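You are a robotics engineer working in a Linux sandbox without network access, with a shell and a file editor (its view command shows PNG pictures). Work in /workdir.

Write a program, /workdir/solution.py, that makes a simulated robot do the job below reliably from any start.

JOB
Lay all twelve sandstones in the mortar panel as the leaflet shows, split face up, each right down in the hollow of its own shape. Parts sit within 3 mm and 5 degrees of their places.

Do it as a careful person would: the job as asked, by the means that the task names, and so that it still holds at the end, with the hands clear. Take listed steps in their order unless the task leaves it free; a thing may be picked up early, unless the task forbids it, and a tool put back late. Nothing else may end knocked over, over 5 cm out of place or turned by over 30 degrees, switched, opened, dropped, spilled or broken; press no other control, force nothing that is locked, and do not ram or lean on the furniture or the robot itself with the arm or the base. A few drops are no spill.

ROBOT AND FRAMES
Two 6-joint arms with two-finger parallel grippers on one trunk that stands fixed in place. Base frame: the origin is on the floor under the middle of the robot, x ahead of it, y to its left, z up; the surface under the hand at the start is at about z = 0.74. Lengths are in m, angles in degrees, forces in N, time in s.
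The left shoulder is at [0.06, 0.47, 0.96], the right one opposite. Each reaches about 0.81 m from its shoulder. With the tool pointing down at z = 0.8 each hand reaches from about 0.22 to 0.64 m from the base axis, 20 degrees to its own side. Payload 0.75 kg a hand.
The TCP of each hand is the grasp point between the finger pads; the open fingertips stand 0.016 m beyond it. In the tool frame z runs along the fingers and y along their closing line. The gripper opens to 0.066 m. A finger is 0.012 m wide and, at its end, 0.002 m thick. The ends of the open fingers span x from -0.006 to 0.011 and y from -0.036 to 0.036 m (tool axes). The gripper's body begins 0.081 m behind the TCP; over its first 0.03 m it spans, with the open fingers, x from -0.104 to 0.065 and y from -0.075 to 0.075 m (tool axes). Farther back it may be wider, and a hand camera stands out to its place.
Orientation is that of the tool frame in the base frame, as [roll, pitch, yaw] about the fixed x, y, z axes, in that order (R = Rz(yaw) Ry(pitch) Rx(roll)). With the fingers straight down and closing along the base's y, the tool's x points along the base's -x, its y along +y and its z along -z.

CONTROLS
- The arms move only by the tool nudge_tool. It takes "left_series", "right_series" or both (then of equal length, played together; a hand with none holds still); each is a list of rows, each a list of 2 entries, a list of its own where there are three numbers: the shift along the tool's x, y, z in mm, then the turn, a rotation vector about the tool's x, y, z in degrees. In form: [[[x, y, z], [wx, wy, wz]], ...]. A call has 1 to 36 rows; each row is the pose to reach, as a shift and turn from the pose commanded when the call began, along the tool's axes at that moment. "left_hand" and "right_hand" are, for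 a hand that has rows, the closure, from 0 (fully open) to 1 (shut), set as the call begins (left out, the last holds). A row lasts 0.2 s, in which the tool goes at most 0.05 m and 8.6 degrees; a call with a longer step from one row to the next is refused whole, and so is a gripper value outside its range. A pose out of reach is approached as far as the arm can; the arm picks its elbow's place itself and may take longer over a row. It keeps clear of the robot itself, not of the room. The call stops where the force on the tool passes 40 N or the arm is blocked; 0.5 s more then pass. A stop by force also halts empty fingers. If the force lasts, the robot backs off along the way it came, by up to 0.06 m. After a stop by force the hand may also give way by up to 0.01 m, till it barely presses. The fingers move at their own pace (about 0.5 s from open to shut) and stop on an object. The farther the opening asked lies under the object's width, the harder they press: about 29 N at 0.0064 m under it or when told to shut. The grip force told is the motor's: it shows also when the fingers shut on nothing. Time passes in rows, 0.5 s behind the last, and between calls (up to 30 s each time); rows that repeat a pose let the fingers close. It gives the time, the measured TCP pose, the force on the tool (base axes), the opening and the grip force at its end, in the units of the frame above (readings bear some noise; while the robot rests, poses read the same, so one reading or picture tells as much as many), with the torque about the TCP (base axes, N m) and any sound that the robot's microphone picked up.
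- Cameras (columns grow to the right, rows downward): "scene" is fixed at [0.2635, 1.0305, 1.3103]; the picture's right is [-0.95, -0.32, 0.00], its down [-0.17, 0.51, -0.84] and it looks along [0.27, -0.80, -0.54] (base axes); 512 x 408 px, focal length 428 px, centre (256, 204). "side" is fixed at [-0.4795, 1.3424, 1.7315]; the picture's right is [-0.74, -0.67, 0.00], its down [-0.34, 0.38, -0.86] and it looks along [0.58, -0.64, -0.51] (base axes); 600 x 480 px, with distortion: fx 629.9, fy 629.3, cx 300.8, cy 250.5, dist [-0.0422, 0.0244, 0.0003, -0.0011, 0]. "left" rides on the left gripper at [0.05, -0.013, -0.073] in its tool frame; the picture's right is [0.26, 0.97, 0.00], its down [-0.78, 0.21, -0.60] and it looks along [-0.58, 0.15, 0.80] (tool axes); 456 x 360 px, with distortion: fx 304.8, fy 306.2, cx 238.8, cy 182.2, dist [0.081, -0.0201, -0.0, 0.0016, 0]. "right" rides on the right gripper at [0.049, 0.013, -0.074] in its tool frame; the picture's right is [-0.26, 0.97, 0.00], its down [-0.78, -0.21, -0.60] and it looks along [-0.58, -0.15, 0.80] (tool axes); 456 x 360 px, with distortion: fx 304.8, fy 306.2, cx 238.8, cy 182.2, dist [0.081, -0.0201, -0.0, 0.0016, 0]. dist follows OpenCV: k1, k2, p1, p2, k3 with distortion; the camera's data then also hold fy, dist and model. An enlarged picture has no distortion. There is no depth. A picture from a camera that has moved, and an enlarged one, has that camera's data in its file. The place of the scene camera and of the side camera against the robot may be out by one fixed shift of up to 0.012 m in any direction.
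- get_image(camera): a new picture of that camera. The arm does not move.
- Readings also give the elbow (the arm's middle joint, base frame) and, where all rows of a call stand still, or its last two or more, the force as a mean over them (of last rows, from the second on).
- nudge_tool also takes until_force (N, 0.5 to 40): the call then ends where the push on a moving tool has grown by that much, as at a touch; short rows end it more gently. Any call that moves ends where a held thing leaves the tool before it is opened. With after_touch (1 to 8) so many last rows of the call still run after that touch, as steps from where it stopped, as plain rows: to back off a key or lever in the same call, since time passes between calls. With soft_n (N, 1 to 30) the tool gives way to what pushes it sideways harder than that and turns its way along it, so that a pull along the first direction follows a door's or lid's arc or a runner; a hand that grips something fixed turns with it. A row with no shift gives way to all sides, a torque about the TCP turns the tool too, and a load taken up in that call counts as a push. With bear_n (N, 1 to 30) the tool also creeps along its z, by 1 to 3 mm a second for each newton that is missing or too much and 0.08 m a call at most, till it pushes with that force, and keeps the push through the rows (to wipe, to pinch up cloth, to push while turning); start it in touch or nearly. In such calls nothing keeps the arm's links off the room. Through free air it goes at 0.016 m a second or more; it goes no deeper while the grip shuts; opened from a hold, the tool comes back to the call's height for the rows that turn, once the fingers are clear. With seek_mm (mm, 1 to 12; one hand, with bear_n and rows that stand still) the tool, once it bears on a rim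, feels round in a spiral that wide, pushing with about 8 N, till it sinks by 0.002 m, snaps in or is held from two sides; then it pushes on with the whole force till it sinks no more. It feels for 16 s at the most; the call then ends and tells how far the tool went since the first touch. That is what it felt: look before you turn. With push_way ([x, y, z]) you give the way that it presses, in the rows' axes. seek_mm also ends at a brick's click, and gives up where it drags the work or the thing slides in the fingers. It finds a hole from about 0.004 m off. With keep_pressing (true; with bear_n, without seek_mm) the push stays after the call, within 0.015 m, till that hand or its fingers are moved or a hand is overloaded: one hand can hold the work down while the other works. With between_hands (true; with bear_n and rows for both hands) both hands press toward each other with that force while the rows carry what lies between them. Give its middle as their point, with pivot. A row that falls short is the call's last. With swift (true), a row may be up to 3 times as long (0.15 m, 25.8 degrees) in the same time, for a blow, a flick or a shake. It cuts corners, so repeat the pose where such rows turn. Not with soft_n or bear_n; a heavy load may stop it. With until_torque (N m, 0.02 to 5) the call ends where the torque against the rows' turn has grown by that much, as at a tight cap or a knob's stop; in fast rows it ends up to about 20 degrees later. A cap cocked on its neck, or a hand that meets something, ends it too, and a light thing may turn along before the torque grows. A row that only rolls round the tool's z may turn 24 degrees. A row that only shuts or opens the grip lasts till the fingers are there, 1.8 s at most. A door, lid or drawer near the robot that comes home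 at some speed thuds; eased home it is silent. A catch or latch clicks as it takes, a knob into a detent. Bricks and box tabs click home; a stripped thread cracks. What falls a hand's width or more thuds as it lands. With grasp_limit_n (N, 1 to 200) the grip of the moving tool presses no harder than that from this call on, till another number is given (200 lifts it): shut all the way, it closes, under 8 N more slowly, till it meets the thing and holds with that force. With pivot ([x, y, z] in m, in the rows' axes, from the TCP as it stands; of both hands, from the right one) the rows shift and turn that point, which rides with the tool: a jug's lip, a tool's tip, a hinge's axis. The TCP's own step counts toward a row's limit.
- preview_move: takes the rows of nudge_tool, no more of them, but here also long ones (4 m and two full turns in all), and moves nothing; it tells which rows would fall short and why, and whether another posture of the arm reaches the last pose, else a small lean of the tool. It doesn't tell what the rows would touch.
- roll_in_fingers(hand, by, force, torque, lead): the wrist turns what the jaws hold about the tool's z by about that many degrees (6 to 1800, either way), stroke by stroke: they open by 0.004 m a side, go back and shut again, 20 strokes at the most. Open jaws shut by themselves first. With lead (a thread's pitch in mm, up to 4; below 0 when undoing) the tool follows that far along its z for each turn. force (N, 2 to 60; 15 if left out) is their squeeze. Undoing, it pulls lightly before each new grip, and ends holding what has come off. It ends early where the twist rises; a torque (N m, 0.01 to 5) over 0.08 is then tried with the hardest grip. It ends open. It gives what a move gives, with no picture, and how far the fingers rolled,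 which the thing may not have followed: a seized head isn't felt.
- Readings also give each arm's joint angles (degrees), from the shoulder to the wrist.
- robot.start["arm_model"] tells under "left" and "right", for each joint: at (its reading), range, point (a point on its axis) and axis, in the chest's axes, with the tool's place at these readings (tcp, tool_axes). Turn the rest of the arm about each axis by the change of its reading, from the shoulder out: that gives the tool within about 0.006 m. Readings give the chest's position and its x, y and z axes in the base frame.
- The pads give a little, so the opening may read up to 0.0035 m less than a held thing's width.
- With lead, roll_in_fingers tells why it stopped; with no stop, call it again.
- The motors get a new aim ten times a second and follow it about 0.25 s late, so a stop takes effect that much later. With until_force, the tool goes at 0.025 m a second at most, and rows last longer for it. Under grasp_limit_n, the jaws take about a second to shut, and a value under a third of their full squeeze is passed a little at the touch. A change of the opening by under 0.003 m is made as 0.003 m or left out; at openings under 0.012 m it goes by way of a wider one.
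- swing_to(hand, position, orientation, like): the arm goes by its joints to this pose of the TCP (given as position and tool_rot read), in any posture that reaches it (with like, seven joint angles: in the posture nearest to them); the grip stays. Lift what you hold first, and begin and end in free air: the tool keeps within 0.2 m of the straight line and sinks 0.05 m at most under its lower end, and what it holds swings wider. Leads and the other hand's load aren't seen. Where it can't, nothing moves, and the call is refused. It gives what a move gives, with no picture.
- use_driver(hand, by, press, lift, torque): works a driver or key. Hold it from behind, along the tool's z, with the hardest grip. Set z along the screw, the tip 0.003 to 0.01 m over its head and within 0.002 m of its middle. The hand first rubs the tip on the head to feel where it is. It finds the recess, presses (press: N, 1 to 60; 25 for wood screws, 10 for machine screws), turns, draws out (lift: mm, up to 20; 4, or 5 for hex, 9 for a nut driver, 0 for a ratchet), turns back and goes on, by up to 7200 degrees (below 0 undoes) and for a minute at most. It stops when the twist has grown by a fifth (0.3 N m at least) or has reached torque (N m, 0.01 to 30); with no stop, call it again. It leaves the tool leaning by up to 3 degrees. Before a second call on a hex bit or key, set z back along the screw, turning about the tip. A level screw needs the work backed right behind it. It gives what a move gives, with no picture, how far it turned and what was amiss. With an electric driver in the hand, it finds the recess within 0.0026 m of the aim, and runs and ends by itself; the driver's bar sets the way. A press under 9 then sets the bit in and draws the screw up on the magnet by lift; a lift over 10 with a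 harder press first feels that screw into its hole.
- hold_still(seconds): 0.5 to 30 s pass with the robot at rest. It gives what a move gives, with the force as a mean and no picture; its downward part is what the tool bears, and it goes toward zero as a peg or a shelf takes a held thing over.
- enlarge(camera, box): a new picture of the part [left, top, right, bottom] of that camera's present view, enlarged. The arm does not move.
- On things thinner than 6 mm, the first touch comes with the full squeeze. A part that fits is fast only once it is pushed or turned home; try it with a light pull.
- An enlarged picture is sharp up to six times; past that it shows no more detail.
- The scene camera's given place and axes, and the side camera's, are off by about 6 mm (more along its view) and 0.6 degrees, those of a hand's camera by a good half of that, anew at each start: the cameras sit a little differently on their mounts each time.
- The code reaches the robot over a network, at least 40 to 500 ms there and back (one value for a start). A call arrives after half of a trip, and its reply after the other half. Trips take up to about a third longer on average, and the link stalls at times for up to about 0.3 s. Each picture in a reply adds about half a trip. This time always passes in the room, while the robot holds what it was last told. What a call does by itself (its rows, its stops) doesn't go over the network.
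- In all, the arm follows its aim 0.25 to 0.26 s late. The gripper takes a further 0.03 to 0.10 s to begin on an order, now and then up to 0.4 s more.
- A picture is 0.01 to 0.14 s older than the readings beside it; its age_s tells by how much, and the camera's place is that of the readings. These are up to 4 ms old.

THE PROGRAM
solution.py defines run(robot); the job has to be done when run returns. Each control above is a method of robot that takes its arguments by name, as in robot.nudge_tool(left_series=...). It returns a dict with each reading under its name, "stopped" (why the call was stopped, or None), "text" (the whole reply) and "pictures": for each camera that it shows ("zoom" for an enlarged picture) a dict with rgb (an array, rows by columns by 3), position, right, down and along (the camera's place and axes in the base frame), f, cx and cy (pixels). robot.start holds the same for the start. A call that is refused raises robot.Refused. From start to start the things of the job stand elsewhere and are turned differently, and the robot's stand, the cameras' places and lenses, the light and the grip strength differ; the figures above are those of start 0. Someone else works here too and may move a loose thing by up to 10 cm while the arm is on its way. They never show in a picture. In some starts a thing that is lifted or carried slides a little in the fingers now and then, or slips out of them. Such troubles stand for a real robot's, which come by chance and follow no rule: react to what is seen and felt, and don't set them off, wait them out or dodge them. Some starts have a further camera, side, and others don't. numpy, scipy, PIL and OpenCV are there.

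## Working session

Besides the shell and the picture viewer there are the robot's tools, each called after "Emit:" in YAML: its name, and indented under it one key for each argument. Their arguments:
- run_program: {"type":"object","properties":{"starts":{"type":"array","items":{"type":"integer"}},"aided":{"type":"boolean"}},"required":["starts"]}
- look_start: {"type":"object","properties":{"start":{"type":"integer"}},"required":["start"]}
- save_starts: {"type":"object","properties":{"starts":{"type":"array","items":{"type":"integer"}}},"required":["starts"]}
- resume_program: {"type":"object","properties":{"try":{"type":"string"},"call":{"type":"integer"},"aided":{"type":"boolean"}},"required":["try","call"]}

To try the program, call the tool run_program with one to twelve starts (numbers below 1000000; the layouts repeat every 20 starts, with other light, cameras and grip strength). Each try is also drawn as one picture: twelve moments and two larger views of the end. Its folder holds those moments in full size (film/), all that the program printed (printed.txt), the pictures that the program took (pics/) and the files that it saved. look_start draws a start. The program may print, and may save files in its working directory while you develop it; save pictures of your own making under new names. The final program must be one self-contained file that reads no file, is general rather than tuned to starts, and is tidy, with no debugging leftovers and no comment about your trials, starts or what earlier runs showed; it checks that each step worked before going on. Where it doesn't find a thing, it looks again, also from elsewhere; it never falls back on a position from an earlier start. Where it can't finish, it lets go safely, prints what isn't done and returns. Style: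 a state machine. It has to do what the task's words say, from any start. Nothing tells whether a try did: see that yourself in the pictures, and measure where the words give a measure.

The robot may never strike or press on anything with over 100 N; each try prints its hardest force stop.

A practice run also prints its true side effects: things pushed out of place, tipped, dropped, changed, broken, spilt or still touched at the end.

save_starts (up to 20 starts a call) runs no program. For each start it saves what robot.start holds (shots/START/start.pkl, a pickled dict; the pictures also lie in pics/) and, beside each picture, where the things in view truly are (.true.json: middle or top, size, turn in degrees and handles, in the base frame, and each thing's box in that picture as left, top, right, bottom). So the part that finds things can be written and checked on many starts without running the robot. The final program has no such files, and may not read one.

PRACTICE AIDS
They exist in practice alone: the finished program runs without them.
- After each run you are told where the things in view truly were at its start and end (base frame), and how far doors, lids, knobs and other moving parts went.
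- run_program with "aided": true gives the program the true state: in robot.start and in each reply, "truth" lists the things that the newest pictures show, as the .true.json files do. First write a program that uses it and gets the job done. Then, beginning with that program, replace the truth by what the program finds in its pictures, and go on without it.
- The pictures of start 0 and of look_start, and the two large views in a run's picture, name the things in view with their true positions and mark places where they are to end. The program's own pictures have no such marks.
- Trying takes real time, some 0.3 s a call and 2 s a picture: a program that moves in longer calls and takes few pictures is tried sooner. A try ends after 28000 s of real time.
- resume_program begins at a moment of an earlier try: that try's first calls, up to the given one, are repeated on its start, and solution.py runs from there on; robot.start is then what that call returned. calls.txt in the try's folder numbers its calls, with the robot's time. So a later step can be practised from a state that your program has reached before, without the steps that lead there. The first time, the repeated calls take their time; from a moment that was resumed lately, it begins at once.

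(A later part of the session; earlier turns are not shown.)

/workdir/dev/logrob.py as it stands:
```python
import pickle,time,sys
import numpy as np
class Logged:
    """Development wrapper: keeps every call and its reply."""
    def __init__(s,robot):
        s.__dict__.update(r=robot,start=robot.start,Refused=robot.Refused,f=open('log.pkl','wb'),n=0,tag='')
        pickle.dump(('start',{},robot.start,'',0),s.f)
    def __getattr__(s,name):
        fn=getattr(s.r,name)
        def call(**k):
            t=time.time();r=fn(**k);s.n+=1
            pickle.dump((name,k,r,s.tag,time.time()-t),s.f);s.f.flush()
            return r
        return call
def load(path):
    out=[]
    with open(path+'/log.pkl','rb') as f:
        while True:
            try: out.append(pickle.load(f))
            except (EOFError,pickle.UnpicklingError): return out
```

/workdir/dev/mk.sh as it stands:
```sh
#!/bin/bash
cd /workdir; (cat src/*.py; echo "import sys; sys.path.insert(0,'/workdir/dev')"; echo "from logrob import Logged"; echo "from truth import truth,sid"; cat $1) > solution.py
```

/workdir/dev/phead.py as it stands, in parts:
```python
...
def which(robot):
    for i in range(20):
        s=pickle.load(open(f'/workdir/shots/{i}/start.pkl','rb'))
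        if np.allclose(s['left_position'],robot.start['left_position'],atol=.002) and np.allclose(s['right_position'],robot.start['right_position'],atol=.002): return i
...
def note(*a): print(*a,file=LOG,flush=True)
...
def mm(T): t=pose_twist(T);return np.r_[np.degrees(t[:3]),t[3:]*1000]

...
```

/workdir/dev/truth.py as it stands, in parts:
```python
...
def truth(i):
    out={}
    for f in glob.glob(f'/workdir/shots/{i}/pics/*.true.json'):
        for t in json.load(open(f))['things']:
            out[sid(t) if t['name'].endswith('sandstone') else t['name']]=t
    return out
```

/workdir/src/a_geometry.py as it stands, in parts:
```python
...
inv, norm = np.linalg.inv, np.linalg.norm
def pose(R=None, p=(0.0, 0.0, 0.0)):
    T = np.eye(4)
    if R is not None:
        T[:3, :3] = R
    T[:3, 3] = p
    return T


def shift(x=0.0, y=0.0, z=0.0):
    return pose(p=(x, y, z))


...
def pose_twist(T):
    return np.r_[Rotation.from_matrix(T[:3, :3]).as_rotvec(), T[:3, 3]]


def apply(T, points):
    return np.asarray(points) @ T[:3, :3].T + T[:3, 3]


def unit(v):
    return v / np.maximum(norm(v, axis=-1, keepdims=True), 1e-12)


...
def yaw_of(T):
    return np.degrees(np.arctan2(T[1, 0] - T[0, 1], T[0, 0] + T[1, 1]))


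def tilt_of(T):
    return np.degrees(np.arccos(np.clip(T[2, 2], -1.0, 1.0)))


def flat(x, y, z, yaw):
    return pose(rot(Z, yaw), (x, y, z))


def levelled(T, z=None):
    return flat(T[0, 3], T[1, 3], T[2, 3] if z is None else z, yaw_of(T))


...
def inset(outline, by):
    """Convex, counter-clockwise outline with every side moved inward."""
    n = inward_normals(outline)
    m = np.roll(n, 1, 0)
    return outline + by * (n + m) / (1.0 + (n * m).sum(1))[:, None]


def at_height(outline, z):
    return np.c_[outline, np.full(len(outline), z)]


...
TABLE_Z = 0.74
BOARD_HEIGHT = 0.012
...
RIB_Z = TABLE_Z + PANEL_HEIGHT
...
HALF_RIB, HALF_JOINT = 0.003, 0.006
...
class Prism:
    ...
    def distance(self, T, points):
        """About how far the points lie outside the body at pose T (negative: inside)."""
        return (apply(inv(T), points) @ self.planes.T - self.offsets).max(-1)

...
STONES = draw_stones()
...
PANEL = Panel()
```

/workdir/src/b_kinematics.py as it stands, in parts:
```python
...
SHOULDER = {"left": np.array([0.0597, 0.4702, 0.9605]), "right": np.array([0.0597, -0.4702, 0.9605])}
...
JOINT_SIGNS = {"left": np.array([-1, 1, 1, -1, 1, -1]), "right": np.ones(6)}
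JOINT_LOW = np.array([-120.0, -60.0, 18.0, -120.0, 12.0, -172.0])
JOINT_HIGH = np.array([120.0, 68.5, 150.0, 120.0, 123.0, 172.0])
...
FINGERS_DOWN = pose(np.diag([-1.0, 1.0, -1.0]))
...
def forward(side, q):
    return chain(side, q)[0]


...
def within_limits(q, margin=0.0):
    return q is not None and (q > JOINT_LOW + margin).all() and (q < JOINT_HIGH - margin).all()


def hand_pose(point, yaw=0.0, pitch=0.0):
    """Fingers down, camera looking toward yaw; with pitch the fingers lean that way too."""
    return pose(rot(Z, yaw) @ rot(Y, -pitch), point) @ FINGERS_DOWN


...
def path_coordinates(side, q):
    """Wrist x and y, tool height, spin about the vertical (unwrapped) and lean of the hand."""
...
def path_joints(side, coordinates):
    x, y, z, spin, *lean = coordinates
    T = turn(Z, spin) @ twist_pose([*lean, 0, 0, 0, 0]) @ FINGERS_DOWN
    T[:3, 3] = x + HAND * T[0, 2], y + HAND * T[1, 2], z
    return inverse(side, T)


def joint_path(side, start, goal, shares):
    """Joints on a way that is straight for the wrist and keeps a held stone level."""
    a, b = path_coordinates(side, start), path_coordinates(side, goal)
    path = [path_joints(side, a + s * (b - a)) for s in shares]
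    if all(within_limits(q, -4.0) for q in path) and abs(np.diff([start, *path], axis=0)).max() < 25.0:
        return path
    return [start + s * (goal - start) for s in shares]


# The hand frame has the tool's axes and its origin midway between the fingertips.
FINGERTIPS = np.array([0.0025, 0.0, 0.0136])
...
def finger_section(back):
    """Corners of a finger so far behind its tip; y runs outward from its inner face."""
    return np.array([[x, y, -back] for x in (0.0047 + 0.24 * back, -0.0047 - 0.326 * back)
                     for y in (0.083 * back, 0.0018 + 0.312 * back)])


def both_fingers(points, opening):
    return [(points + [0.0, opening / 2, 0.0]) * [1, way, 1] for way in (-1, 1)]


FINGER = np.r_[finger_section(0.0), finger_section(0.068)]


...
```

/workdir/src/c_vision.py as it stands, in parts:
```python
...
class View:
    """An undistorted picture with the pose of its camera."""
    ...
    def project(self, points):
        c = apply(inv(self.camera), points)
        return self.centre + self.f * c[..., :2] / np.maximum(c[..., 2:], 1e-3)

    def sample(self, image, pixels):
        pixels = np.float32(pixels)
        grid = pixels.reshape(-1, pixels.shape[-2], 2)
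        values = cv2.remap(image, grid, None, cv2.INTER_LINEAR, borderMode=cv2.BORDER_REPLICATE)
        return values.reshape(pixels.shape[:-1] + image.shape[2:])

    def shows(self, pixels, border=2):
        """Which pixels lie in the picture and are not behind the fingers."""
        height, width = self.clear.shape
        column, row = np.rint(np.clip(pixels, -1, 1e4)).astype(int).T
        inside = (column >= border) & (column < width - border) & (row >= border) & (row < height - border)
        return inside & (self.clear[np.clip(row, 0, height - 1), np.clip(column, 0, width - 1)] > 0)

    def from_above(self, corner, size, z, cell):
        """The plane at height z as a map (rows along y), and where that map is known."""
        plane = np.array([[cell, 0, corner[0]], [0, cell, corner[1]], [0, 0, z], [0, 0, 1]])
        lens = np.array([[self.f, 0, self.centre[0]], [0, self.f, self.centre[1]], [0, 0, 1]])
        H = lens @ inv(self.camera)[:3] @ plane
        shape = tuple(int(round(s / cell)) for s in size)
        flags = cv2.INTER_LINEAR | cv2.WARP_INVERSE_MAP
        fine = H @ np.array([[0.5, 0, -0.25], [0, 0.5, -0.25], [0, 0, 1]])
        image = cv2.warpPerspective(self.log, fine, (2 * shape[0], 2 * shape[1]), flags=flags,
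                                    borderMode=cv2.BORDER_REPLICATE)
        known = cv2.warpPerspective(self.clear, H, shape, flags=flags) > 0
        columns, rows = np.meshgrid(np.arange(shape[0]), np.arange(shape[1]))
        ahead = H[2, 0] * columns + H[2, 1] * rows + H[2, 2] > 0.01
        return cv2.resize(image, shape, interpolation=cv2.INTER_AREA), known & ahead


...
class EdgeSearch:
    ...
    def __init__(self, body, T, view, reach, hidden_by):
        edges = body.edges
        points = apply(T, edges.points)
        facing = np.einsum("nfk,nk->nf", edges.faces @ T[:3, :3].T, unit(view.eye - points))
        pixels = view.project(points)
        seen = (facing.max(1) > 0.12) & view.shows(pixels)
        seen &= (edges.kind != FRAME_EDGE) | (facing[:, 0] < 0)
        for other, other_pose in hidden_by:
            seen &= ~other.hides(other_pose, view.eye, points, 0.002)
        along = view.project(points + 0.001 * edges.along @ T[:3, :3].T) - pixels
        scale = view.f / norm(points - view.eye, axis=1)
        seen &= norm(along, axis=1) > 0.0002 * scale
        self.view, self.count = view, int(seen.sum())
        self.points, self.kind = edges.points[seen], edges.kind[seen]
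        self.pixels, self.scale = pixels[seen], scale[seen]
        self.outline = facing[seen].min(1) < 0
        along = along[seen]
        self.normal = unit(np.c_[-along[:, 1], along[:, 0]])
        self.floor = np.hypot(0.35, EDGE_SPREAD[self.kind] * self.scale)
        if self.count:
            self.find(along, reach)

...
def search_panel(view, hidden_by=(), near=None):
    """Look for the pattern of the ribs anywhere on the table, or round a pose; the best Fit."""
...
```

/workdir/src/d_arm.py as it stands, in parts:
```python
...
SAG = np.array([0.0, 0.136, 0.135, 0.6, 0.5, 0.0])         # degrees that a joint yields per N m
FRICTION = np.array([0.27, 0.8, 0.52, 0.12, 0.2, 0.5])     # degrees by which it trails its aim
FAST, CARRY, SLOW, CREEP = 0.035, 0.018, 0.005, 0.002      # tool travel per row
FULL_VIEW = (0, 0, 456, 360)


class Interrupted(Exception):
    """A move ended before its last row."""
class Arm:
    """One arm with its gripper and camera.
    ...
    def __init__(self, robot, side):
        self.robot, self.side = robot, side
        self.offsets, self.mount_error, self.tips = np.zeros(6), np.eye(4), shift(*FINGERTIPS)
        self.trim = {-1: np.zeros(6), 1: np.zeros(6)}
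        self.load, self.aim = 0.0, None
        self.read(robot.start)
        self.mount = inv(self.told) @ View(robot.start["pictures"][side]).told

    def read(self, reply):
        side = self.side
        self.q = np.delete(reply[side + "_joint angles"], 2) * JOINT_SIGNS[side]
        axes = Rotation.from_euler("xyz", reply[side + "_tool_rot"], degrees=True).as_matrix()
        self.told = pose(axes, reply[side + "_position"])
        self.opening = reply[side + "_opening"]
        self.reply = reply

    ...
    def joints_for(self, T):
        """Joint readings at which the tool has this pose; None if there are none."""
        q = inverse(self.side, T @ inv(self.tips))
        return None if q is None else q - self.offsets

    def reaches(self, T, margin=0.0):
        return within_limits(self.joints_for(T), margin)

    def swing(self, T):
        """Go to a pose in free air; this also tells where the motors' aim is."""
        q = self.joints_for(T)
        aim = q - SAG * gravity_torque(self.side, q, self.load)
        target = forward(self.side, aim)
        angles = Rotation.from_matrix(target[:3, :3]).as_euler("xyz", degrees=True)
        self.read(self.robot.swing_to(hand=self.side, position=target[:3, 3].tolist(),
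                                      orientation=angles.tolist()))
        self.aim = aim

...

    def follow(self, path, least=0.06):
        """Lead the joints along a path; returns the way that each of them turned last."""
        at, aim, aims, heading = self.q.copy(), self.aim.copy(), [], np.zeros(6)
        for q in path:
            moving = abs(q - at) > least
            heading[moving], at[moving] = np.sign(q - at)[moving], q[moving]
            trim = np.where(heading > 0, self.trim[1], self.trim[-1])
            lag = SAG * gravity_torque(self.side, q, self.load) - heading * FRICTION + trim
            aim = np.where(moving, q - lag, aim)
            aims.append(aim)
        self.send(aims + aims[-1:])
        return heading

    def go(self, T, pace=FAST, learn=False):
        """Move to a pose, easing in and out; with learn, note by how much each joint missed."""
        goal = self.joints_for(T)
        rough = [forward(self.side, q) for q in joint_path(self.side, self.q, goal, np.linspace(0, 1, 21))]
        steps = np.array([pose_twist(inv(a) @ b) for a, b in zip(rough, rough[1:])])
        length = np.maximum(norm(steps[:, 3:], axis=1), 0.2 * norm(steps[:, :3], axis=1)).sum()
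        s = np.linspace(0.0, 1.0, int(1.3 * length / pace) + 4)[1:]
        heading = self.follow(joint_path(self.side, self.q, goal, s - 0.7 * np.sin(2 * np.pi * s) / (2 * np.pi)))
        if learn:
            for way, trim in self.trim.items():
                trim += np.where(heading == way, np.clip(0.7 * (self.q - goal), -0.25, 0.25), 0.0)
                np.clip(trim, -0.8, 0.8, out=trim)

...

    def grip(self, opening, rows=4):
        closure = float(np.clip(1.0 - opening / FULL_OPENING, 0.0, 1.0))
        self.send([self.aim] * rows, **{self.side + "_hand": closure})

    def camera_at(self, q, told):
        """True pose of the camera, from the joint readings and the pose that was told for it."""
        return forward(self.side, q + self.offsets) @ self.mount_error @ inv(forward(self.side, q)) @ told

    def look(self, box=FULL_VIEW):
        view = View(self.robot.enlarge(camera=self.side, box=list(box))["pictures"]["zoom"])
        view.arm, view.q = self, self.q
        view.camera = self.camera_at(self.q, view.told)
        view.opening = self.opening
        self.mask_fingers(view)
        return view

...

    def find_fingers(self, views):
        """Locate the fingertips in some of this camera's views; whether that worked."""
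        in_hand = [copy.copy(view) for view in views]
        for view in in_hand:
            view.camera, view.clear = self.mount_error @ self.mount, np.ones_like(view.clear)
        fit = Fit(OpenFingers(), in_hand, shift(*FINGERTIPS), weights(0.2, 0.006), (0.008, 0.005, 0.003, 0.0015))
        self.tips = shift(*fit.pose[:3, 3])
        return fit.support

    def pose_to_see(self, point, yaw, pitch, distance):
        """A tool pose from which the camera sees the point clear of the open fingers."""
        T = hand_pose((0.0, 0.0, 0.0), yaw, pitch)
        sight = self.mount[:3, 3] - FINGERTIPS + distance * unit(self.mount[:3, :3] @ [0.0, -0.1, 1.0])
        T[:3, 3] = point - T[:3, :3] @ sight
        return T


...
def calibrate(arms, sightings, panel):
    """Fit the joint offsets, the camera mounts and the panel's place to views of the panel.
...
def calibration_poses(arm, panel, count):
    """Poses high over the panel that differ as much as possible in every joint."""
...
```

```bash
cd /workdir; cat runs/006_start0/notes.txt | cut -c1-200; cat runs/005_start10/notes.txt | cut -c1-200 | head -60
```

```text
cal [0.31 0.63 0.51 0.52 0.27 0.45 0.46 0.57] [483.32 188.41] -31.041362677427507
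0.8347928497804321 [ 3.64  0.95 13.57] [ 0.04 -0.09  0.18 -1.47 -1.25  0.36] [  0.09  -0.07   0.    -0.1    2.07 -11.32]
scene 0.8259017996394551 [-0.74  0.23  0.49 -4.87 -2.17 -0.08]
pin (np.float64(0.023003166727727422), array([-0.15, -0.01]), array([0.2 , 0.98]))
in [-0.08  0.13  0.08  0.85  1.93 -1.28]
pull 6 2.1 -0.1 3.2 [ 0.12 -0.67 -0.04] [5.5, -2.8, -2.0]
pull 12 2.4 -0.4 5.9 [ 0.11 -1.77 -0.25] [8.0, -4.2, -1.6]
pull 18 2.9 1.6 6.4 [ 0.12 -2.66 -0.17] [11.9, -6.8, 0.0]
pull 24 6.7 1.7 10.8 [ 0.31 -3.25 -0.47] [11.2, -6.3, 1.5]
pull 30 6.8 1.7 10.9 [ 0.39 -4.05 -0.79] [15.3, -6.3, 10.4]
pull 36 8.6 1.6 11.1 [ 0.37 -4.85 -1.  ] [19.0, -8.7, 8.0]
pull 42 16.2 1.4 11.0 [ 0.47 -4.65 -0.71] [16.8, -7.1, 6.1]
pull 48 19.9 1.5 10.8 [ 0.46 -4.84 -0.92] [16.9, -7.5, 7.8]
pull 54 27.2 1.1 11.0 [ 0.35 -4.83 -1.03] [17.8, -5.7, 7.0]
pull 60 32.6 1.3 11.1 [ 0.36 -4.83 -0.64] [19.4, -8.1, 6.6]
pull 66 38.2 1.8 11.0 [ 0.43 -4.82 -1.24] [19.2, -7.5, 8.4]
pull 72 43.3 2.9 11.0 [ 0.55 -4.93 -0.45] [18.3, -6.7, 5.3]
back [ 0.12 -0.23  0.14  0.15 -1.47  0.18]
panel now 0.8801803322827144 [-31.77  15.63  -0.06] 0.37248969365209206
stone 2 0.88 [560.76 510.2  753.46] -2.9469303179987842 0.37134881344834003
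grip 0 0
pre 0.89 [ 0.03 -0.07 -0.09  0.47  0.02 -0.69]
shut 0.0466 [ 0.21 -0.12  0.09 -0.38  1.3  -0.37]
shut 0.89 48 [ 0.09 -0.49 -0.22 -0.09 -0.18 -0.31] 0.0466
hover 0.83 49 [ 0.17  0.63 -0.16 -1.4   0.38  1.2 ] 0.0466
rep 0.005 [ 0.01 -0.11 -0.03  1.26 -1.56 31.72] [ 0.07  1.03 -0.1   0.03  0.51  0.04]
rep 0.005 [ 0.23 -0.22 -0.13  0.1   1.6  32.35] [-0.16  0.83  0.34 -0.11  0.17  0.37]
rep 0.005 [-0.18 -0.41  0.18  0.01 -0.79 32.48] [ 0.31  0.53  0.78 -0.13 -0.26  0.05]
rep 0.002 [ 0.11  0.78 -0.05 -2.36  0.09 29.7 ] [ 0.31  0.99  0.24 -0.01  0.64  0.36]
rep 0.002 [-0.09 -0.11  0.17 -0.05 -1.74 33.65] [ 0.21  0.63  0.59 -0.03  0.18 -0.14]
rep 0.002 [ 0.12 -0.12  0.07 -0.1   0.85 31.34] [-0.16  0.66  0.64  0.05 -0.03  0.26]
wrist 5 0.3 [ 0.   0.1  0.   0.  -0.1  0. ] [-0.16  0.76  0.64  0.05 -0.43  0.26]
wrist 5 0.3 [0.  0.1 0.  0.  0.7 0. ] [-0.16  0.86  0.64  0.05 -0.03  0.26]
wrist 5 0.3 [ 0.   0.   0.1  0.  -0.1  0. ] [-0.16  0.86  0.74  0.05 -0.43  0.26]
wrist 5 -0.3 [0.  0.  0.  0.  0.2 0. ] [-0.16  0.86  0.74  0.05  0.07  0.26]
wrist 5 -0.3 [ 0.   0.2 -0.2  0.   0.1  0. ] [-0.16  1.06  0.54  0.05  0.47  0.26]
wrist 5 -0.3 [ 0.   0.   0.   0.  -0.3 -0.1] [-0.16  1.06  0.54  0.05  0.47  0.16]
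wrist 5 -0.3 [ 0.   0.  -0.1  0.  -0.2  0. ] [-0.16  1.06  0.44  0.05  0.57  0.16]
wrist 4 0.3 [ 0.1  0.   0.   0.  -0.4  0. ] [-0.06  1.06  0.44 -0.25  0.17  0.16]
wrist 4 0.3 [0.  0.1 0.  0.3 0.  0. ] [-0.06  1.16  0.44 -0.25  0.17  0.16]
wrist 4 -0.3 [ 0.   0.   0.1  0.  -0.1  0. ] [-0.06  1.16  0.54  0.05  0.07  0.16]
wrist 4 -0.3 [ 0.   0.   0.  -0.2 -0.3  0. ] [-0.06  1.16  0.54  0.15 -0.23  0.16]
wrist 4 -0.3 [0.  0.  0.1 0.  0.1 0. ] [-0.06  1.16  0.64  0.45 -0.13  0.16]
hover [ 0.12 -0.18 -0.11  0.27 -0.64 16.45]
in [-0.05 -0.09  0.02  0.1   1.6   2.97] [1.6, -1.5, 3.0]
in 0.89 49 [ 0.27  0.69  0.02 -0.27 -0.15 -0.26] 0.0466
down [ 0.05 -0.09  0.12  0.16  1.71  2.76] [-4.0, 3.4, 6.2]
released 0.0517 [ 0.04  0.31  0.11 -1.28  1.63  2.8 ]
up [-0.29 -0.39  0.27  1.34 -0.05 26.39]
laid 0.72 0.87 [ 0.29  0.1  -0.28  0.59  1.42  1.59] [ 0.   -0.01 -0.04 -0.04  0.41 -0.06]
stone 1 0.84 [446.51 425.3  753.16] -107.70926431849036 0.14016715679376276
grip 20 0
pre 0.84 [-0.18 -1.18 -0.   -0.81  0.54 -0.66]
shut 0.0464 [-0.15 -0.03 -0.03  0.65 -1.1  -0.42]
shut 0.82 45 [ 0.26 -2.47 -0.12 -0.29 -0.91 -0.44] 0.0464
hover 0.82 43 [ 0.26 -2.09 -0.28 -0.1   0.03 -0.63] 0.0464
rep 0.005 [ 0.09 -0.21  0.06  0.92 -0.64 33.12] [ 0.24  0.45  0.04  0.22  0.46 -0.27]
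rep 0.005 [ 0.1  -0.21  0.27 -0.05  1.65 31.63] [-0.17  0.49  0.28  0.34  0.23 -0.2 ]
rep 0.005 [-0.28 -0.21  0.14  0.42 -1.63 33.05] [ 0.22  0.29  0.21 -0.27  0.28  0.16]
rep 0.002 [-0.09  0.29  0.1  -2.26  0.35 30.89] [-0.18  0.32  0.45 -0.03  0.48  0.08]
rep 0.002 [-0.18 -0.11  0.07  1.58 -1.11 32.34] [ 0.17  0.46  0.09 -0.38  0.61  0.34]
rep 0.002 [ 0.19 -0.51  0.5   1.02  3.31 31.15] [ 0.14  0.48  0.28  0.28 -0.15 -0.4 ]
wrist 5 0.3 [ 0.   0.   0.  -0.7  0.6  1. ] [ 0.14  0.48  0.28 -0.42  0.15  0.6 ]
wrist 5 0.3 [0.  0.1 0.1 0.  0.2 0. ] [ 0.14  0.58  0.38 -0.42  0.05  0.6 ]
wrist 5 0.3 [ 0.   0.   0.   0.   0.3 -0.1] [ 0.14  0.58  0.38 -0.42  0.05  0.5 ]
wrist 5 -0.3 [0.  0.  0.  0.  0.1 0. ] [ 0.14  0.58  0.38 -0.42  0.45  0.5 ]
wrist 5 -0.3 [ 0.   0.   0.  -0.1 -0.3  0.1] [ 0.14  0.58  0.38 -0.52  0.45  0.6 ]
wrist 5 -0.3 [ 0.   0.2  0.   0.  -0.4  0. ] [ 0.14  0.78  0.38 -0.52  0.35  0.6 ]
wrist 5 -0.3 [ 0.   0.   0.   0.7 -0.4 -0.5] [0.14 0.78 0.38 0.18 0.25 0.1 ]
wrist 4 0.3 [0.  0.  0.  0.1 0.  0. ] [ 0.14  0.78  0.38 -0.02  0.25  0.1 ]
wrist 4 0.3 [ 0.   0.   0.  -0.5  0.   0.8] [ 0.14  0.78  0.38 -0.82  0.25  0.9 ]
wrist 4 -0.3 [ 0.   0.   0.   0.3 -0.3 -0.4] [ 0.14  0.78  0.38 -0.22 -0.05  0.5 ]
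wrist 4 -0.3 [ 0.   0.   0.   0.   0.  -0.1] [ 0.14  0.78  0.38  0.08 -0.05  0.4 ]
wrist 4 -0.3 [ 0.   0.   0.  -0.4  0.3  0. ] [ 0.14  0.78  0.38 -0.02  0.25  0.4 ]
hover [ 0.36 -0.3  -0.04  1.86  1.21 17.49]
in [ 0.02  0.31  0.18 -1.59 -0.15  2.08] [-1.5, 0.1, 0.0]
in 0.67 44 [ 0.24 -0.7  -0.06  0.3  -0.09  0.14] 0.0464
down [ 0.03 -0.19  0.29  0.48 -0.03  1.52] [-3.8, 1.1, 7.2]
released 0.0524 [ 0.04 -0.39  0.29  0.94 -0.04  1.62]
up [ 0.04 -0.69  0.76  1.31  0.31 23.9 ]
laid 0.79 0.78 [-0.02  0.06  0.19  0.64 -0.    0.66] [ 0.12 -0.11 -0.01  0.62 -0.2  -0.04]
stone 9 0.88 [554.09 619.84 752.44] -144.22824561828895 0.11602274482613138
grip -20 0
pre 0.87 [-0.1   0.   -0.26  0.39  0.19 -0.05]
shut 0.0554 [0.02 0.03 0.3  0.44 0.38 0.86]
shut 0.89 33 [ 0.23  0.04  0.08  0.69 -0.78  0.14] 0.0554
hover 0.88 33 [ 0.02 -0.08 -0.05  0.74 -0.11  0.84] 0.0554
hover [ 0.01 -0.03  0.14  0.07 -0.6  16.01]
in [ 0.02  0.16  0.07 -0.6  -0.56  3.83] [-1.5, 0.9, -0.2]
in 0.88 33 [-0.01  0.25 -0.03 -0.14  0.07 -0.34] 0.0554
push 0 1 [-0.24  0.03 -0.52 -0.59  1.44  4.32] [ 0.21 -0.04 -0.04  0.56  0.08  0.15] [5.1, -7.0, -4.7]
push 0 -1 [ 0.19  0.57  0.29 -0.74 -1.42  1.66] [ 0.21 -0.04 -0.05  0.69  0.12  0.08] [-3.2, 6.7, 1.6]
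push 1 0 [-0.02  1.46 -0.08  2.06 -1.08  1.53] [ 0.18 -0.02 -0.04  0.75  0.13  0.25] [-11.5, 9.2, 2.8]
push -1 0 [-0.22 -1.35  0.03 -1.72 -0.01  6.23] [ 0.14  0.03 -0.01  0.53  0.    0.03] [10.8, -8.5, -4.9]
down [-0.16 -0.05  0.15  0.34 -0.26  1.43] [-0.5, 0.7, 7.9]
released 0.0614 [-0.16  0.15  0.15 -0.22 -0.09  1.54]
up [ 0.   -0.14  0.03  0.99 -0.08 22.4 ]
laid 0.90 0.84 [-0.13 -0.1   0.2  -0.94 -0.4   0.79] [0.11 0.02 0.01 0.76 0.2  0.04]
stone 7 0.90 [664.07 506.66 753.22] 128.01286799716647 0.30259675167083383
no grip
stone 6 0.86 [398.67 612.04 752.55] -48.5101452231473 0.6572708918848713
grip 0 0
pre 0.87 [-0.12 -0.27 -0.03 -0.55 -0.3   0.11]
shut 0.0374 [-0.21  0.01  0.11 -0.33 -1.55 -1.7 ]
shut 0.88 41 [-0.07 -0.78  0.13 -0.29 -0.1   0.03] 0.0374
hover 0.87 41 [-0.12 -0.68  0.11 -0.46 -0.    0.29] 0.0374
hover [-0.29  0.    0.06 -0.36 -0.22 16.1 ]
in [ 0.02  0.41  0.38 -1.16  0.96  2.49] [-2.4, 1.5, 0.7]
in 0.81 39 [-0.02 -0.33  0.17 -0.42 -0.26  0.28] 0.0374
down [-0.07 -0.09  0.2   0.54  0.66  0.49] [-3.9, 2.3, 4.7]
released 0.0433 [-0.07 -0.29  0.2   1.13  0.62  0.59]
up [-0.   -0.69  0.35  3.39  0.75 21.75]
laid 0.78 0.76 [-0.02  0.03  0.07  0.22  0.56  0.29] [ 0.02 -0.01 -0.04  0.09  0.65  0.02]
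left 0.83 445 [-34.2  25.2  77.    0.4  81.6   3.4]
left 0.83 403 [ -23.8   24.7   91.1  -12.2   35.8 -157.7]
left 0.72 527 [ -55.    61.2   21.5   23.   104.6 -105.4]
left 0.76 601 [-61.2   2.2 123.2  28.4  42.1 -70.2]
left 0.76 587 [-25.1 -28.9 123.9  -3.   70.5  12.8]
left 0.70 508 [ 22.6  -4.2 114.4 -24.   77.8 111.3]
left 0.75 553 [  6.1  41.6  34.3 -13.9 113.1 122. ]
left 0.79 407 [-35.5   9.1 112.2  26.4  38.2 126.5]
right 0.67 577 [55.9 40.  53.7  2.1 72.7 -8.6]
right 0.73 528 [ 30.6  31.6  54.1  18.7  89.6 -75.1]
right 0.72 475 [ 43.6  58.1  27.3  14.6  83.6 -53.1]
right 0.67 571 [ 43.6  27.4  76.1  16.2  61.2 -48.2]
right 0.76 546 [61.  46.2 28.7 -0.1 99.4 -0.2]
right 0.66 579 [61.4  7.3 99.7 -3.6 48.1  8.6]
right 0.70 574 [ 70.4  35.5  66.1 -13.3  61.4  38.2]
right 0.78 529 [ 72.8  55.1  27.6 -16.7  80.4  44.9]
cal [0.46 0.67 0.87 0.68 0.4  0.56 0.83 0.98 0.23 0.5  0.44 0.56 0.36 0.37 0.33 0.5 ] 0.8736748695373535 [487.83 193.21] -4.227138600984497 {'name': 'mortar panel', 'centre': [0.491, 0.19, 0.753], 'si
[ 1.26 -0.06  0.09 -1.98  1.94 -1.32] [ 0.2   0.14 -0.01 -0.61  2.86  0.04]
[ 1.02  0.37 -0.56 -1.2  -0.89 -1.13] [ 0.31  0.16 -0.01 -5.21  0.14 -2.78]
open 0.066 0.066
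open 0.056 0.0559
open 0.047 0.0469
open 0.038 0.0379
open 0.025 0.025
open 0.012 0.012
open 0 0.0
stone 2 0.88 [506.32 407.   754.13] -96.36294156339824 0.27926213772475705 [0.51 0.4  0.76]
grip 0 0
pre [ 0.33  0.02  0.03 -0.46  1.38 20.52]
down [ 0.23 -0.15 -0.02 -0.1   1.55  8.46]
shut 0.0 0.04699999999999999 19.1 [ 0.83 -0.07 -0.03  0.34  4.81  8.2 ]
lifted 0.0 [ 0.02 -0.08  0.16  0.52 -0.71 60.95]
held 0.55 35 [-0.04  1.25 -0.01 -1.88  0.13  0.54] 0.0
hover [ 0.07 -0.1  -0.31 -0.21 -0.14 35.49]
hover 0.83 24 [ 0.15  0.02  0.14  1.34 -0.45  2.54] 0.0
panel 0.63 47 [ 0.03 -0.08 -0.02  0.09 -0.65  0.55]
hover [ 0.21 -0.24 -0.13 -0.33 -0.43 16.12]
hover 0.61 29 [ 0.1  -6.07 -0.12  8.6  -0.4  -1.36] 0.0
panel 0.32 93 [-0.1  -0.06 -0.03  0.12 -0.63 -0.05]
hover [-0.1  -0.01  0.02  0.27 -0.38 15.63]
in [-0.07  0.28  0.08 -0.02  0.48 -1.76] [-0.7, 0.8, 2.3]
released 0.0517 [-0.07  0.18  0.09  0.2   0.91 -2.97]
up [ 0.2   0.29 -0.01 -0.54  2.01 15.04]
laid 0.67 0.80 [ 0.02 -0.3  -0.2   2.17  0.52  0.23] [ 0.02 -0.05  0.05  0.36 -0.86  0.34]
panel grip 0.0587 [-0.11  0.64 -0.15 -2.01 -0.58 -1.46]
stop stopped in row 17 (left hand): the held thing left the tool; the commanded pose is now the measured one
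panel now 0.8213328421999964 [-0.09 -0.    0.52 -6.22  3.13  0.56] [-0.09 -0.    0.52 24.81 -9.62  0.56]
stone 1 0.82 [388.06 436.82 754.2 ] -110.51832330921079 0.20718482047839146 [0.4  0.43 0.76]
grip 0 0
pre [-0.13 -0.16 -0.37  0.73 -1.24 17.7 ]
down [-0.28  0.07  0.7  -0.14 -1.52 -1.35]
shut 0.0465 0.04699999999999999 24.0 [-0.18  0.07  0.7  -0.3  -1.43 -1.57]
lifted 0.0465 [-0.18 -0.14  0.04  0.1  -0.68 59.45]
held 0.77 40 [-0.13 -7.76  0.14  2.02  0.56  4.4 ] 0.0465
hover [ 0.13  0.4   0.06 -1.91  0.18 34.16]
hover 0.73 39 [ 0.07 -1.3  -0.11 -0.19  0.4   2.83] 0.0465
panel 0.84 118 [0.05 0.09 0.05 0.76 0.21 0.63]
hover [ 0.05 -0.38 -0.16 -0.32 -0.24 16.38]
hover 0.87 53 [ 0.12 -1.23 -0.37  0.34  0.54  1.51] 0.0465
panel 0.81 143 [0.11 0.08 0.08 0.38 0.29 0.41]
```

```bash
cd /workdir; python - <<'E'
import re
p='src/d_arm.py';s=open(p).read()
s=s.replace("FRICTION = np.array([0.27, 0.8, 0.52, 0.12, 0.2, 0.5])     #","FRICTION = np.array([0.25, 0.8, 0.52, 0.1, 0.1, 0.35])     #")
s=s.replace("""        self.load, self.aim = 0.0, None
        self.read(robot.start)
        self.mount = inv(self.told) @ View(robot.start["pictures"][side]).told
""","""        self.load, self.aim, self.grey = 0.0, None, None
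        self.home = hand_pose((0.33, SHOULDER[side][1], 0.98))
        self.read(robot.start)
        self.mount = inv(self.told) @ View(robot.start["pictures"][side]).told
""")
s=s.replace("""    def reaches(self, T, margin=0.0):
        return within_limits(self.joints_for(T), margin)
""","""    def strain(self, *poses):
        \"\"\"0 if the arm takes these poses with ease, more near its limits, infinite beyond.\"\"\"
        worst = 0.0
        for T in poses:
            q = self.joints_for(T)
            if not within_limits(q, LEAST_ROOM):
                return np.inf
            room = np.minimum(q - JOINT_LOW, JOINT_HIGH - q)
            worst = max(worst, 3.0 * (np.maximum(1.0 - room / AMPLE_ROOM, 0.0) ** 2).sum())
        return worst
""")
s=s.replace("""FULL_VIEW = (0, 0, 456, 360)
""","""LEAST_ROOM = np.array([3.0, 1.0, 8.0, 3.0, 3.0, 3.0])     # degrees to a joint's limit in any plan
AMPLE_ROOM = np.array([10.0, 8.0, 22.0, 50.0, 20.0, 15.0])
FULL_VIEW = (0, 0, 456, 360)
""")
s=s.replace("""        self.read(self.robot.swing_to(hand=self.side, position=target[:3, 3].tolist(),
                                      orientation=angles.tolist()))
""","""        like = np.insert(aim * JOINT_SIGNS[self.side], 2, 0.0)
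        self.read(self.robot.swing_to(hand=self.side, position=target[:3, 3].tolist(),
                                      orientation=angles.tolist(), like=like.tolist()))
""")
s=s.replace("def follow(self, path, least=0.06):","def follow(self, path, least=0.1):")
old=s[s.index("    def go(self, T"):s.index("    def grip(self")]
new='''    def way_to(self, T, shares, bow=0.0):
        goal = self.joints_for(T)
        if not within_limits(goal, -1.5):
            raise Interrupted("out of reach")
        return joint_path(self.side, self.q, goal, shares, bow)

    def go(self, T, pace=FAST, bow=0.0, learn=False):
        """Move to a pose, easing in and out; with learn, note by how much each joint missed."""
        rough = [forward(self.side, q) for q in self.way_to(T, np.linspace(0.0, 1.0, 21), bow)]
        steps = np.array([pose_twist(inv(a) @ b) for a, b in zip(rough, rough[1:])])
        length = np.maximum(norm(steps[:, 3:], axis=1), 0.2 * norm(steps[:, :3], axis=1)).sum()
        s = np.linspace(0.0, 1.0, int(1.3 * length / pace) + 4)[1:]
        path = self.way_to(T, s - 0.7 * np.sin(2 * np.pi * s) / (2 * np.pi), bow)
        heading = self.follow(path)
        if learn:
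            for way, trim in self.trim.items():
                trim += np.where(heading == way, np.clip(0.5 * (self.q - path[-1]), -0.2, 0.2), 0.0)
                np.clip(trim, -0.8, 0.8, out=trim)

    def is_at(self, T, tolerance):
        """Whether the hand is within tolerance of a pose; it may be twice as far off in height."""
        hand = self.hand
        return (norm((hand[:3, 3] - T[:3, 3]) * [1.0, 1.0, 0.45]) < tolerance
                and np.degrees(norm(pose_twist(inv(hand) @ T)[:3])) < 750.0 * tolerance)

    def settle(self, T, tolerance=0.0011):
        """Move to a pose in free air and correct until the hand is there."""
        for _ in range(5):
            if self.is_at(T, tolerance):
                break
            self.go(T, SLOW, learn=True)

'''
s=s.replace(old,new)
old=s[s.index("    def look(self"):s.index("    def find_fingers")]
new='''    def look(self):
        view = View(self.robot.enlarge(camera=self.side, box=list(FULL_VIEW))["pictures"]["zoom"])
        view.arm, view.q, view.opening = self, self.q, self.opening
        self.place_view(view)
        return view

    def place_view(self, view, margin=0.0015):
        """Give a view the true poses of its camera and the hand, and blank out the fingers."""
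        view.camera, view.grey = self.camera_at(view.q, view.told), self.grey
        view.hand = view.camera @ inv(self.mount) @ inv(self.mount_error) @ self.tips
        view.clear[:] = 1
        for part in both_fingers(FINGER, view.opening):
            hull = cv2.convexHull(np.int32(np.clip(view.project(apply(view.hand, part)), -9999, 9999)))
            cv2.fillConvexPoly(view.clear, hull, 0)
            cv2.polylines(view.clear, [hull], True, 0, int(2 * margin * view.f / 0.09) + 1)

'''
s=s.replace(old,new)
s=s.replace("""        self.tips = shift(*fit.pose[:3, 3])
        return fit.support
""","""        self.tips = shift(*fit.pose[:3, 3])
        return fit.support > 0.4

    def find_grey(self, sightings):
        \"\"\"Take the colour of the mortar ribs as this camera's neutral grey.\"\"\"
        ribs = np.concatenate([at_height(inset(stone.hollow, -HALF_RIB), 0.0) for stone in STONES])
        self.grey = np.median(np.concatenate([view.colours(apply(fit.pose, ribs)) for view, fit in sightings]), 0)
""")
open(p,'w').write(s)

p='src/b_kinematics.py';s=open(p).read()
old=s[s.index("def joint_path("):s.index("# The hand frame has")]
new='''def joint_path(side, start, goal, shares, bow=0.0):
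    """Joints on a way that keeps a held stone level.  The wrist goes straight, or bows back."""
    a, b = path_coordinates(side, start), path_coordinates(side, goal)
    back = np.r_[bow * unit(SHOULDER[side][:2] - (a[:2] + b[:2]) / 2), np.zeros(4)]
    path = [path_joints(side, a + s * (b - a) + 4.0 * s * (1.0 - s) * back) for s in shares]
    if all(within_limits(q, -2.5) for q in path) and abs(np.diff([start, *path], axis=0)).max() < 35.0:
        return path
    raised = np.array([0.0, -100.0 * bow, 0.0, 0.0, 0.0, 0.0])
    return [start + s * (goal - start) + 4.0 * s * (1.0 - s) * raised for s in shares]


'''
s=s.replace(old,new)
s=s.replace("""FINGER = np.r_[finger_section(0.0), finger_section(0.068)]
""","""def lattice(low, high, step):
    axes = [np.linspace(a, b, int(np.ceil((b - a) / step)) + 1) for a, b in zip(low, high)]
    return np.stack(np.meshgrid(*axes), -1).reshape(-1, len(axes))


FINGER = np.concatenate([np.r_[section, (section[:2] + section[2:]) / 2] for section in
                         map(finger_section, (0.0, 0.004, 0.008, 0.013, 0.02, 0.03, 0.045, 0.068))])
HAND_BODY = np.r_[lattice((-0.107, -0.075, -0.125), (0.063, 0.075, -0.095), 0.03),   # gripper
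                  lattice((0.035, -0.025, -0.095), (0.06, 0.025, -0.082), 0.03)]     # camera
""")
open(p,'w').write(s)

p='src/c_vision.py';s=open(p).read()
s=s.replace("""    def from_above(self""","""    def colours(self, points):
        \"\"\"Log colours of those of the points that are in view.\"\"\"
        pixels = self.project(points)
        return self.sample(self.log, pixels)[self.shows(pixels)]

    def from_above(self""")
old=s[s.index("    pixels = view.project(points)\n    pixels = pixels[view.shows"):]
s=s.replace(old,"""    colours = view.colours(points)
    return -np.diff(np.median(colours, axis=0) - view.grey) if len(colours) >= 3 else None


""")
open(p,'w').write(s)
E
cat > src/e_table.py <<'E'
# ---------------------------------------------------------------------------------------------
# What is on the table
# ---------------------------------------------------------------------------------------------

BOARD_Z = TABLE_Z + BOARD_HEIGHT
TRAVEL_Z, CARRY_Z = 0.83, 0.808    # lowest point of the hand on its way, empty and with a stone
WORK_CORNER, WORK_SIZE, WORK_CELL = np.array([0.2, -0.45]), np.array([0.55, 1.25]), 0.005


def room_to_surroundings(points):
    """Distance from the robot's stand and from the back of the table, where the leaflet leans."""
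    x, z = points[:, 0], points[:, 2]
    return min(np.maximum(x - 0.2, z - 0.845).min(), (0.7 + 0.5 * (z - TABLE_Z) - x).min())


class Table:
    """Where the panel and the stones were last seen, and where the table top is bare."""

    def __init__(self):
        self.panel, self.loose, self.laid = None, {}, []
        self.bare_for = None

    def stones(self, without=None):
        """Stones with their poses."""
        stones = [*self.loose.items(), *((stone, self.panel @ stone.seat) for stone in self.laid)]
        return [(stone, T) for stone, T in stones if stone is not without]

    def room(self, points, without=None):
        """How far the nearest of the points is from anything that they should not touch."""
        middle, spread = points.mean(0), norm(np.ptp(points, axis=0))
        gaps = [points[:, 2].min() - BOARD_Z, room_to_surroundings(points), PANEL.distance(self.panel, points).min()]
        gaps += [stone.distance(T, points).min() - 0.001 for stone, T in self.stones(without)
                 if norm(T[:3, 3] - middle) < spread + 0.07]
        return min(gaps)

    def fits_hand(self, T, opening, without=None):
        """Whether the hand, opened so far, touches nothing at this pose."""
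        return (self.room(apply(T, np.concatenate(both_fingers(FINGER, opening))), without) > 0.001
                and self.room(apply(T, HAND_BODY), without) > 0.008)


def viewpoint(arm, table, point, distance, unlike=None):
    """A pose from which an arm's camera sees a point well, from another side than a given pose."""
    options = []
    for yaw in range(-180, 180, 20):
        for pitch in (-28, -18, -8, 2, 12, 22):
            for far in (1.0, 1.25, 1.5):
                T = arm.pose_to_see(point, yaw, pitch, far * distance)
                cost = arm.strain(T) + ((pitch + 12) / 18) ** 2 + 5.0 * (far - 1.0)
                if cost < np.inf and T[2, 3] > TRAVEL_Z:
                    cost += abs(arm.joints_for(T) - arm.q).max() / 150
                    if unlike is not None:
                        cost += 5.0 * max(0.0, unlike[:2, 0] @ T[:2, 0])
                    options.append((cost, T))
    options.sort(key=lambda option: option[0])
    return next((T for _, T in options if table.room(apply(T, HAND_BODY)) > 0.03), None)


E
cat > dev/p7.py <<'E'
exec(open('/workdir/dev/phead.py').read())
def run(robot):
    lay=which(robot);tr=truth(lay);A=[Arm(robot,s) for s in('left','right')];tb=Table();V=[]
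    for a in A: a.swing(a.home)
    P=levelled(search_panel(View(robot.start['pictures']['scene'])).pose,RIB_Z);S=[];tb.panel=P
    def store(v,tag): v.tag=tag;V.append(v)
    for a in A:
        for T in calibration_poses(a,P,8):
            a.go(T);v=a.look();f=search_panel(v,near=P);store(v,'cal');note(a.side,'%.2f'%f.support,f.seen)
            if f.support>.45: S.append((v,f))
        a.go(a.home)
    P,e=calibrate(A,S,P);tb.panel=P;note('cal',e,P[:2,3]*1000,yaw_of(P))
    for a in A:
        note(a.find_fingers([v for v,f in S if v.arm is a]),a.tips[:3,3]*1000,a.offsets,mm(a.mount_error));a.find_grey([x for x in S if x[0].arm is a])
    for v in V: v.arm.place_view(v)
    for a,ys in zip(A,((.1,.3,.5,.7),(-.1,-.3))):
        T=None
        for k,y in enumerate(ys):
            for x in (.38,.6)[::1 if k%2 else -1]:
                T=viewpoint(a,tb,np.array([x,y,.76]),.33,T)
                if T is None: note('no view',x,y);continue
                a.go(T);store(a.look(),'survey')
        for k in range(12):
            c=np.array(tr[k]['centre'])
            if (c[1]>.2)==(a.side=='left') and (tr[k]['tilt']>0 or (k+lay)%3==0):
                T=None
                for _ in range(2 if tr[k]['tilt']>0 else 1):
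                    T=viewpoint(a,tb,c,.19,T)
                    if T is None: note('no close view',k);break
                    a.go(T);store(a.look(),k)
        a.go(a.home)
    out=[]
    for v in V:
        d=dict(v.__dict__);d['side']=d.pop('arm').side;del d['log'];out.append(d)
    pickle.dump(dict(P=P,views=out,layout=lay,arms={a.side:dict(offsets=a.offsets,mount_error=a.mount_error,tips=a.tips,mount=a.mount) for a in A}),open('views.pkl','wb'))
E
cat > dev/fake.py <<'E'
from lib import *
class FakeRobot:
    def __init__(s,i): s.start=pickle.load(open(f'/workdir/shots/{i}/start.pkl','rb'))
def arms(i=0):
    A=[Arm(FakeRobot(i),s) for s in('left','right')]
    for a in A: a.q=a.joints_for(a.home)
    return A
E
cd dev; python - <<'E'
from fake import *
import time
A=arms();tb=Table();tb.panel=flat(.48,.19,RIB_Z,-30)
for a,ys in zip(A,((.1,.3,.5,.7),(-.1,-.3))):
    T=None
    for k,y in enumerate(ys):
        for x in (.38,.6)[::1 if k%2 else -1]:
            t=time.time();T=viewpoint(a,tb,np.array([x,y,.76]),.33,T);q=a.joints_for(T)
            path=[forward(a.side,j) for j in a.way_to(T,np.linspace(0,1,21))];a.q=q
            print(a.side,x,y,T[:3,3],round(yaw_of(T@FINGERS_DOWN)),round(tilt_of(T@FINGERS_DOWN)),q.round(0),'minz %.3f maxx %.3f'%(min(p[2,3] for p in path),max(p[0,3] for p in path)),'%.2fs'%(time.time()-t))
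for c in ((.68,-.03,.764),(.68,.65,.764),(.38,.62,.764),(.66,.0,.77),(.3,-.05,.75)):
  for a in A:
    T=viewpoint(a,tb,np.array(c),.19)
    if T is None: print(c,a.side,None);continue
    T2=viewpoint(a,tb,np.array(c),.19,T)
    print(c,a.side,[(t[:3,3],round(yaw_of(t@FINGERS_DOWN)),round(tilt_of(t@FINGERS_DOWN))) for t in(T,T2)])
E
```

```text
left 0.6 0.1 [0.49 0.16 0.95] -40 2 [-36.  36.  55.  -0.  87.   4.] minz 0.965 maxx 0.487 0.02s
left 0.38 0.1 [0.4  0.16 0.98] -140 18 [-51.  21.  76.  18.  84.  87.] minz 0.965 maxx 0.487 0.03s
left 0.38 0.3 [0.29 0.33 0.97] -40 8 [-31.  -9. 115.   1.  82.   8.] minz 0.983 maxx 0.394 0.03s
left 0.6 0.3 [0.62 0.36 0.98] -140 18 [-17.  38.  47.  15.  85. 123.] minz 0.983 maxx 0.614 0.02s
left 0.6 0.5 [0.51 0.53 0.97] -40 8 [ 5. 25. 70.  6. 91. 45.] minz 0.983 maxx 0.614 0.02s
left 0.38 0.5 [0.38 0.44 0.98] 60 18 [  5.   1. 103. -15.  86. -53.] minz 0.983 maxx 0.516 0.04s
left 0.38 0.7 [0.44 0.71 0.98] 160 18 [  40.   11.   90.  -17.   70. -115.] minz 0.994 maxx 0.432 0.03s
left 0.6 0.7 [0.55 0.62 0.97] 40 8 [ 18.  43.  40.  -3. 105. -22.] minz 0.983 maxx 0.555 0.02s
right 0.6 -0.1 [ 0.48 -0.16  0.95] 40 2 [36. 35. 56.  0. 87. -4.] minz 0.965 maxx 0.485 0.02s
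right 0.38 -0.1 [ 0.4  -0.16  0.98] 140 18 [ 51.  20.  76. -18.  84. -87.] minz 0.965 maxx 0.485 0.03s
right 0.38 -0.3 [ 0.29 -0.33  0.97] 40 8 [ 31.  -9. 115.  -1.  82.  -8.] minz 0.984 maxx 0.395 0.03s
right 0.6 -0.3 [ 0.62 -0.36  0.98] 140 18 [  17.   38.   47.  -15.   85. -123.] minz 0.984 maxx 0.615 0.02s
(0.68, -0.03, 0.764) left [(array([0.55, 0.05, 0.87]), -40, 22), (array([0.59, 0.08, 0.87]), -60, 22)]
(0.68, -0.03, 0.764) right [(array([ 0.61, -0.12,  0.84]), 60, 22), (array([ 0.57, -0.05,  0.84]), 20, 22)]
(0.68, 0.65, 0.764) left [(array([0.63, 0.64, 0.84]), 0, 2), (array([0.69, 0.66, 0.85]), 160, 28)]
(0.68, 0.65, 0.764) right None
(0.38, 0.62, 0.764) left [(array([0.41, 0.6 , 0.85]), 120, 8), (array([0.36, 0.6 , 0.85]), 20, 18)]
(0.38, 0.62, 0.764) right None
(0.66, 0.0, 0.77) left [(array([0.56, 0.06, 0.85]), -40, 22), (array([0.59, 0.09, 0.85]), -60, 22)]
(0.66, 0.0, 0.77) right [(array([ 0.59, -0.09,  0.85]), 60, 22), (array([ 0.56, -0.06,  0.85]), 40, 22)]
(0.3, -0.05, 0.75) left [(array([ 0.31, -0.01,  0.83]), -120, 8), (array([ 0.26, -0.05,  0.83]), -20, 8)]
(0.3, -0.05, 0.75) right [(array([ 0.34, -0.05,  0.83]), -160, 8), (array([ 0.29, -0.09,  0.83]), 100, 8)]
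```

```bash
cd /workdir; dev/mk.sh dev/p7.py; python -c "import solution"
```

```text
(no output)
```

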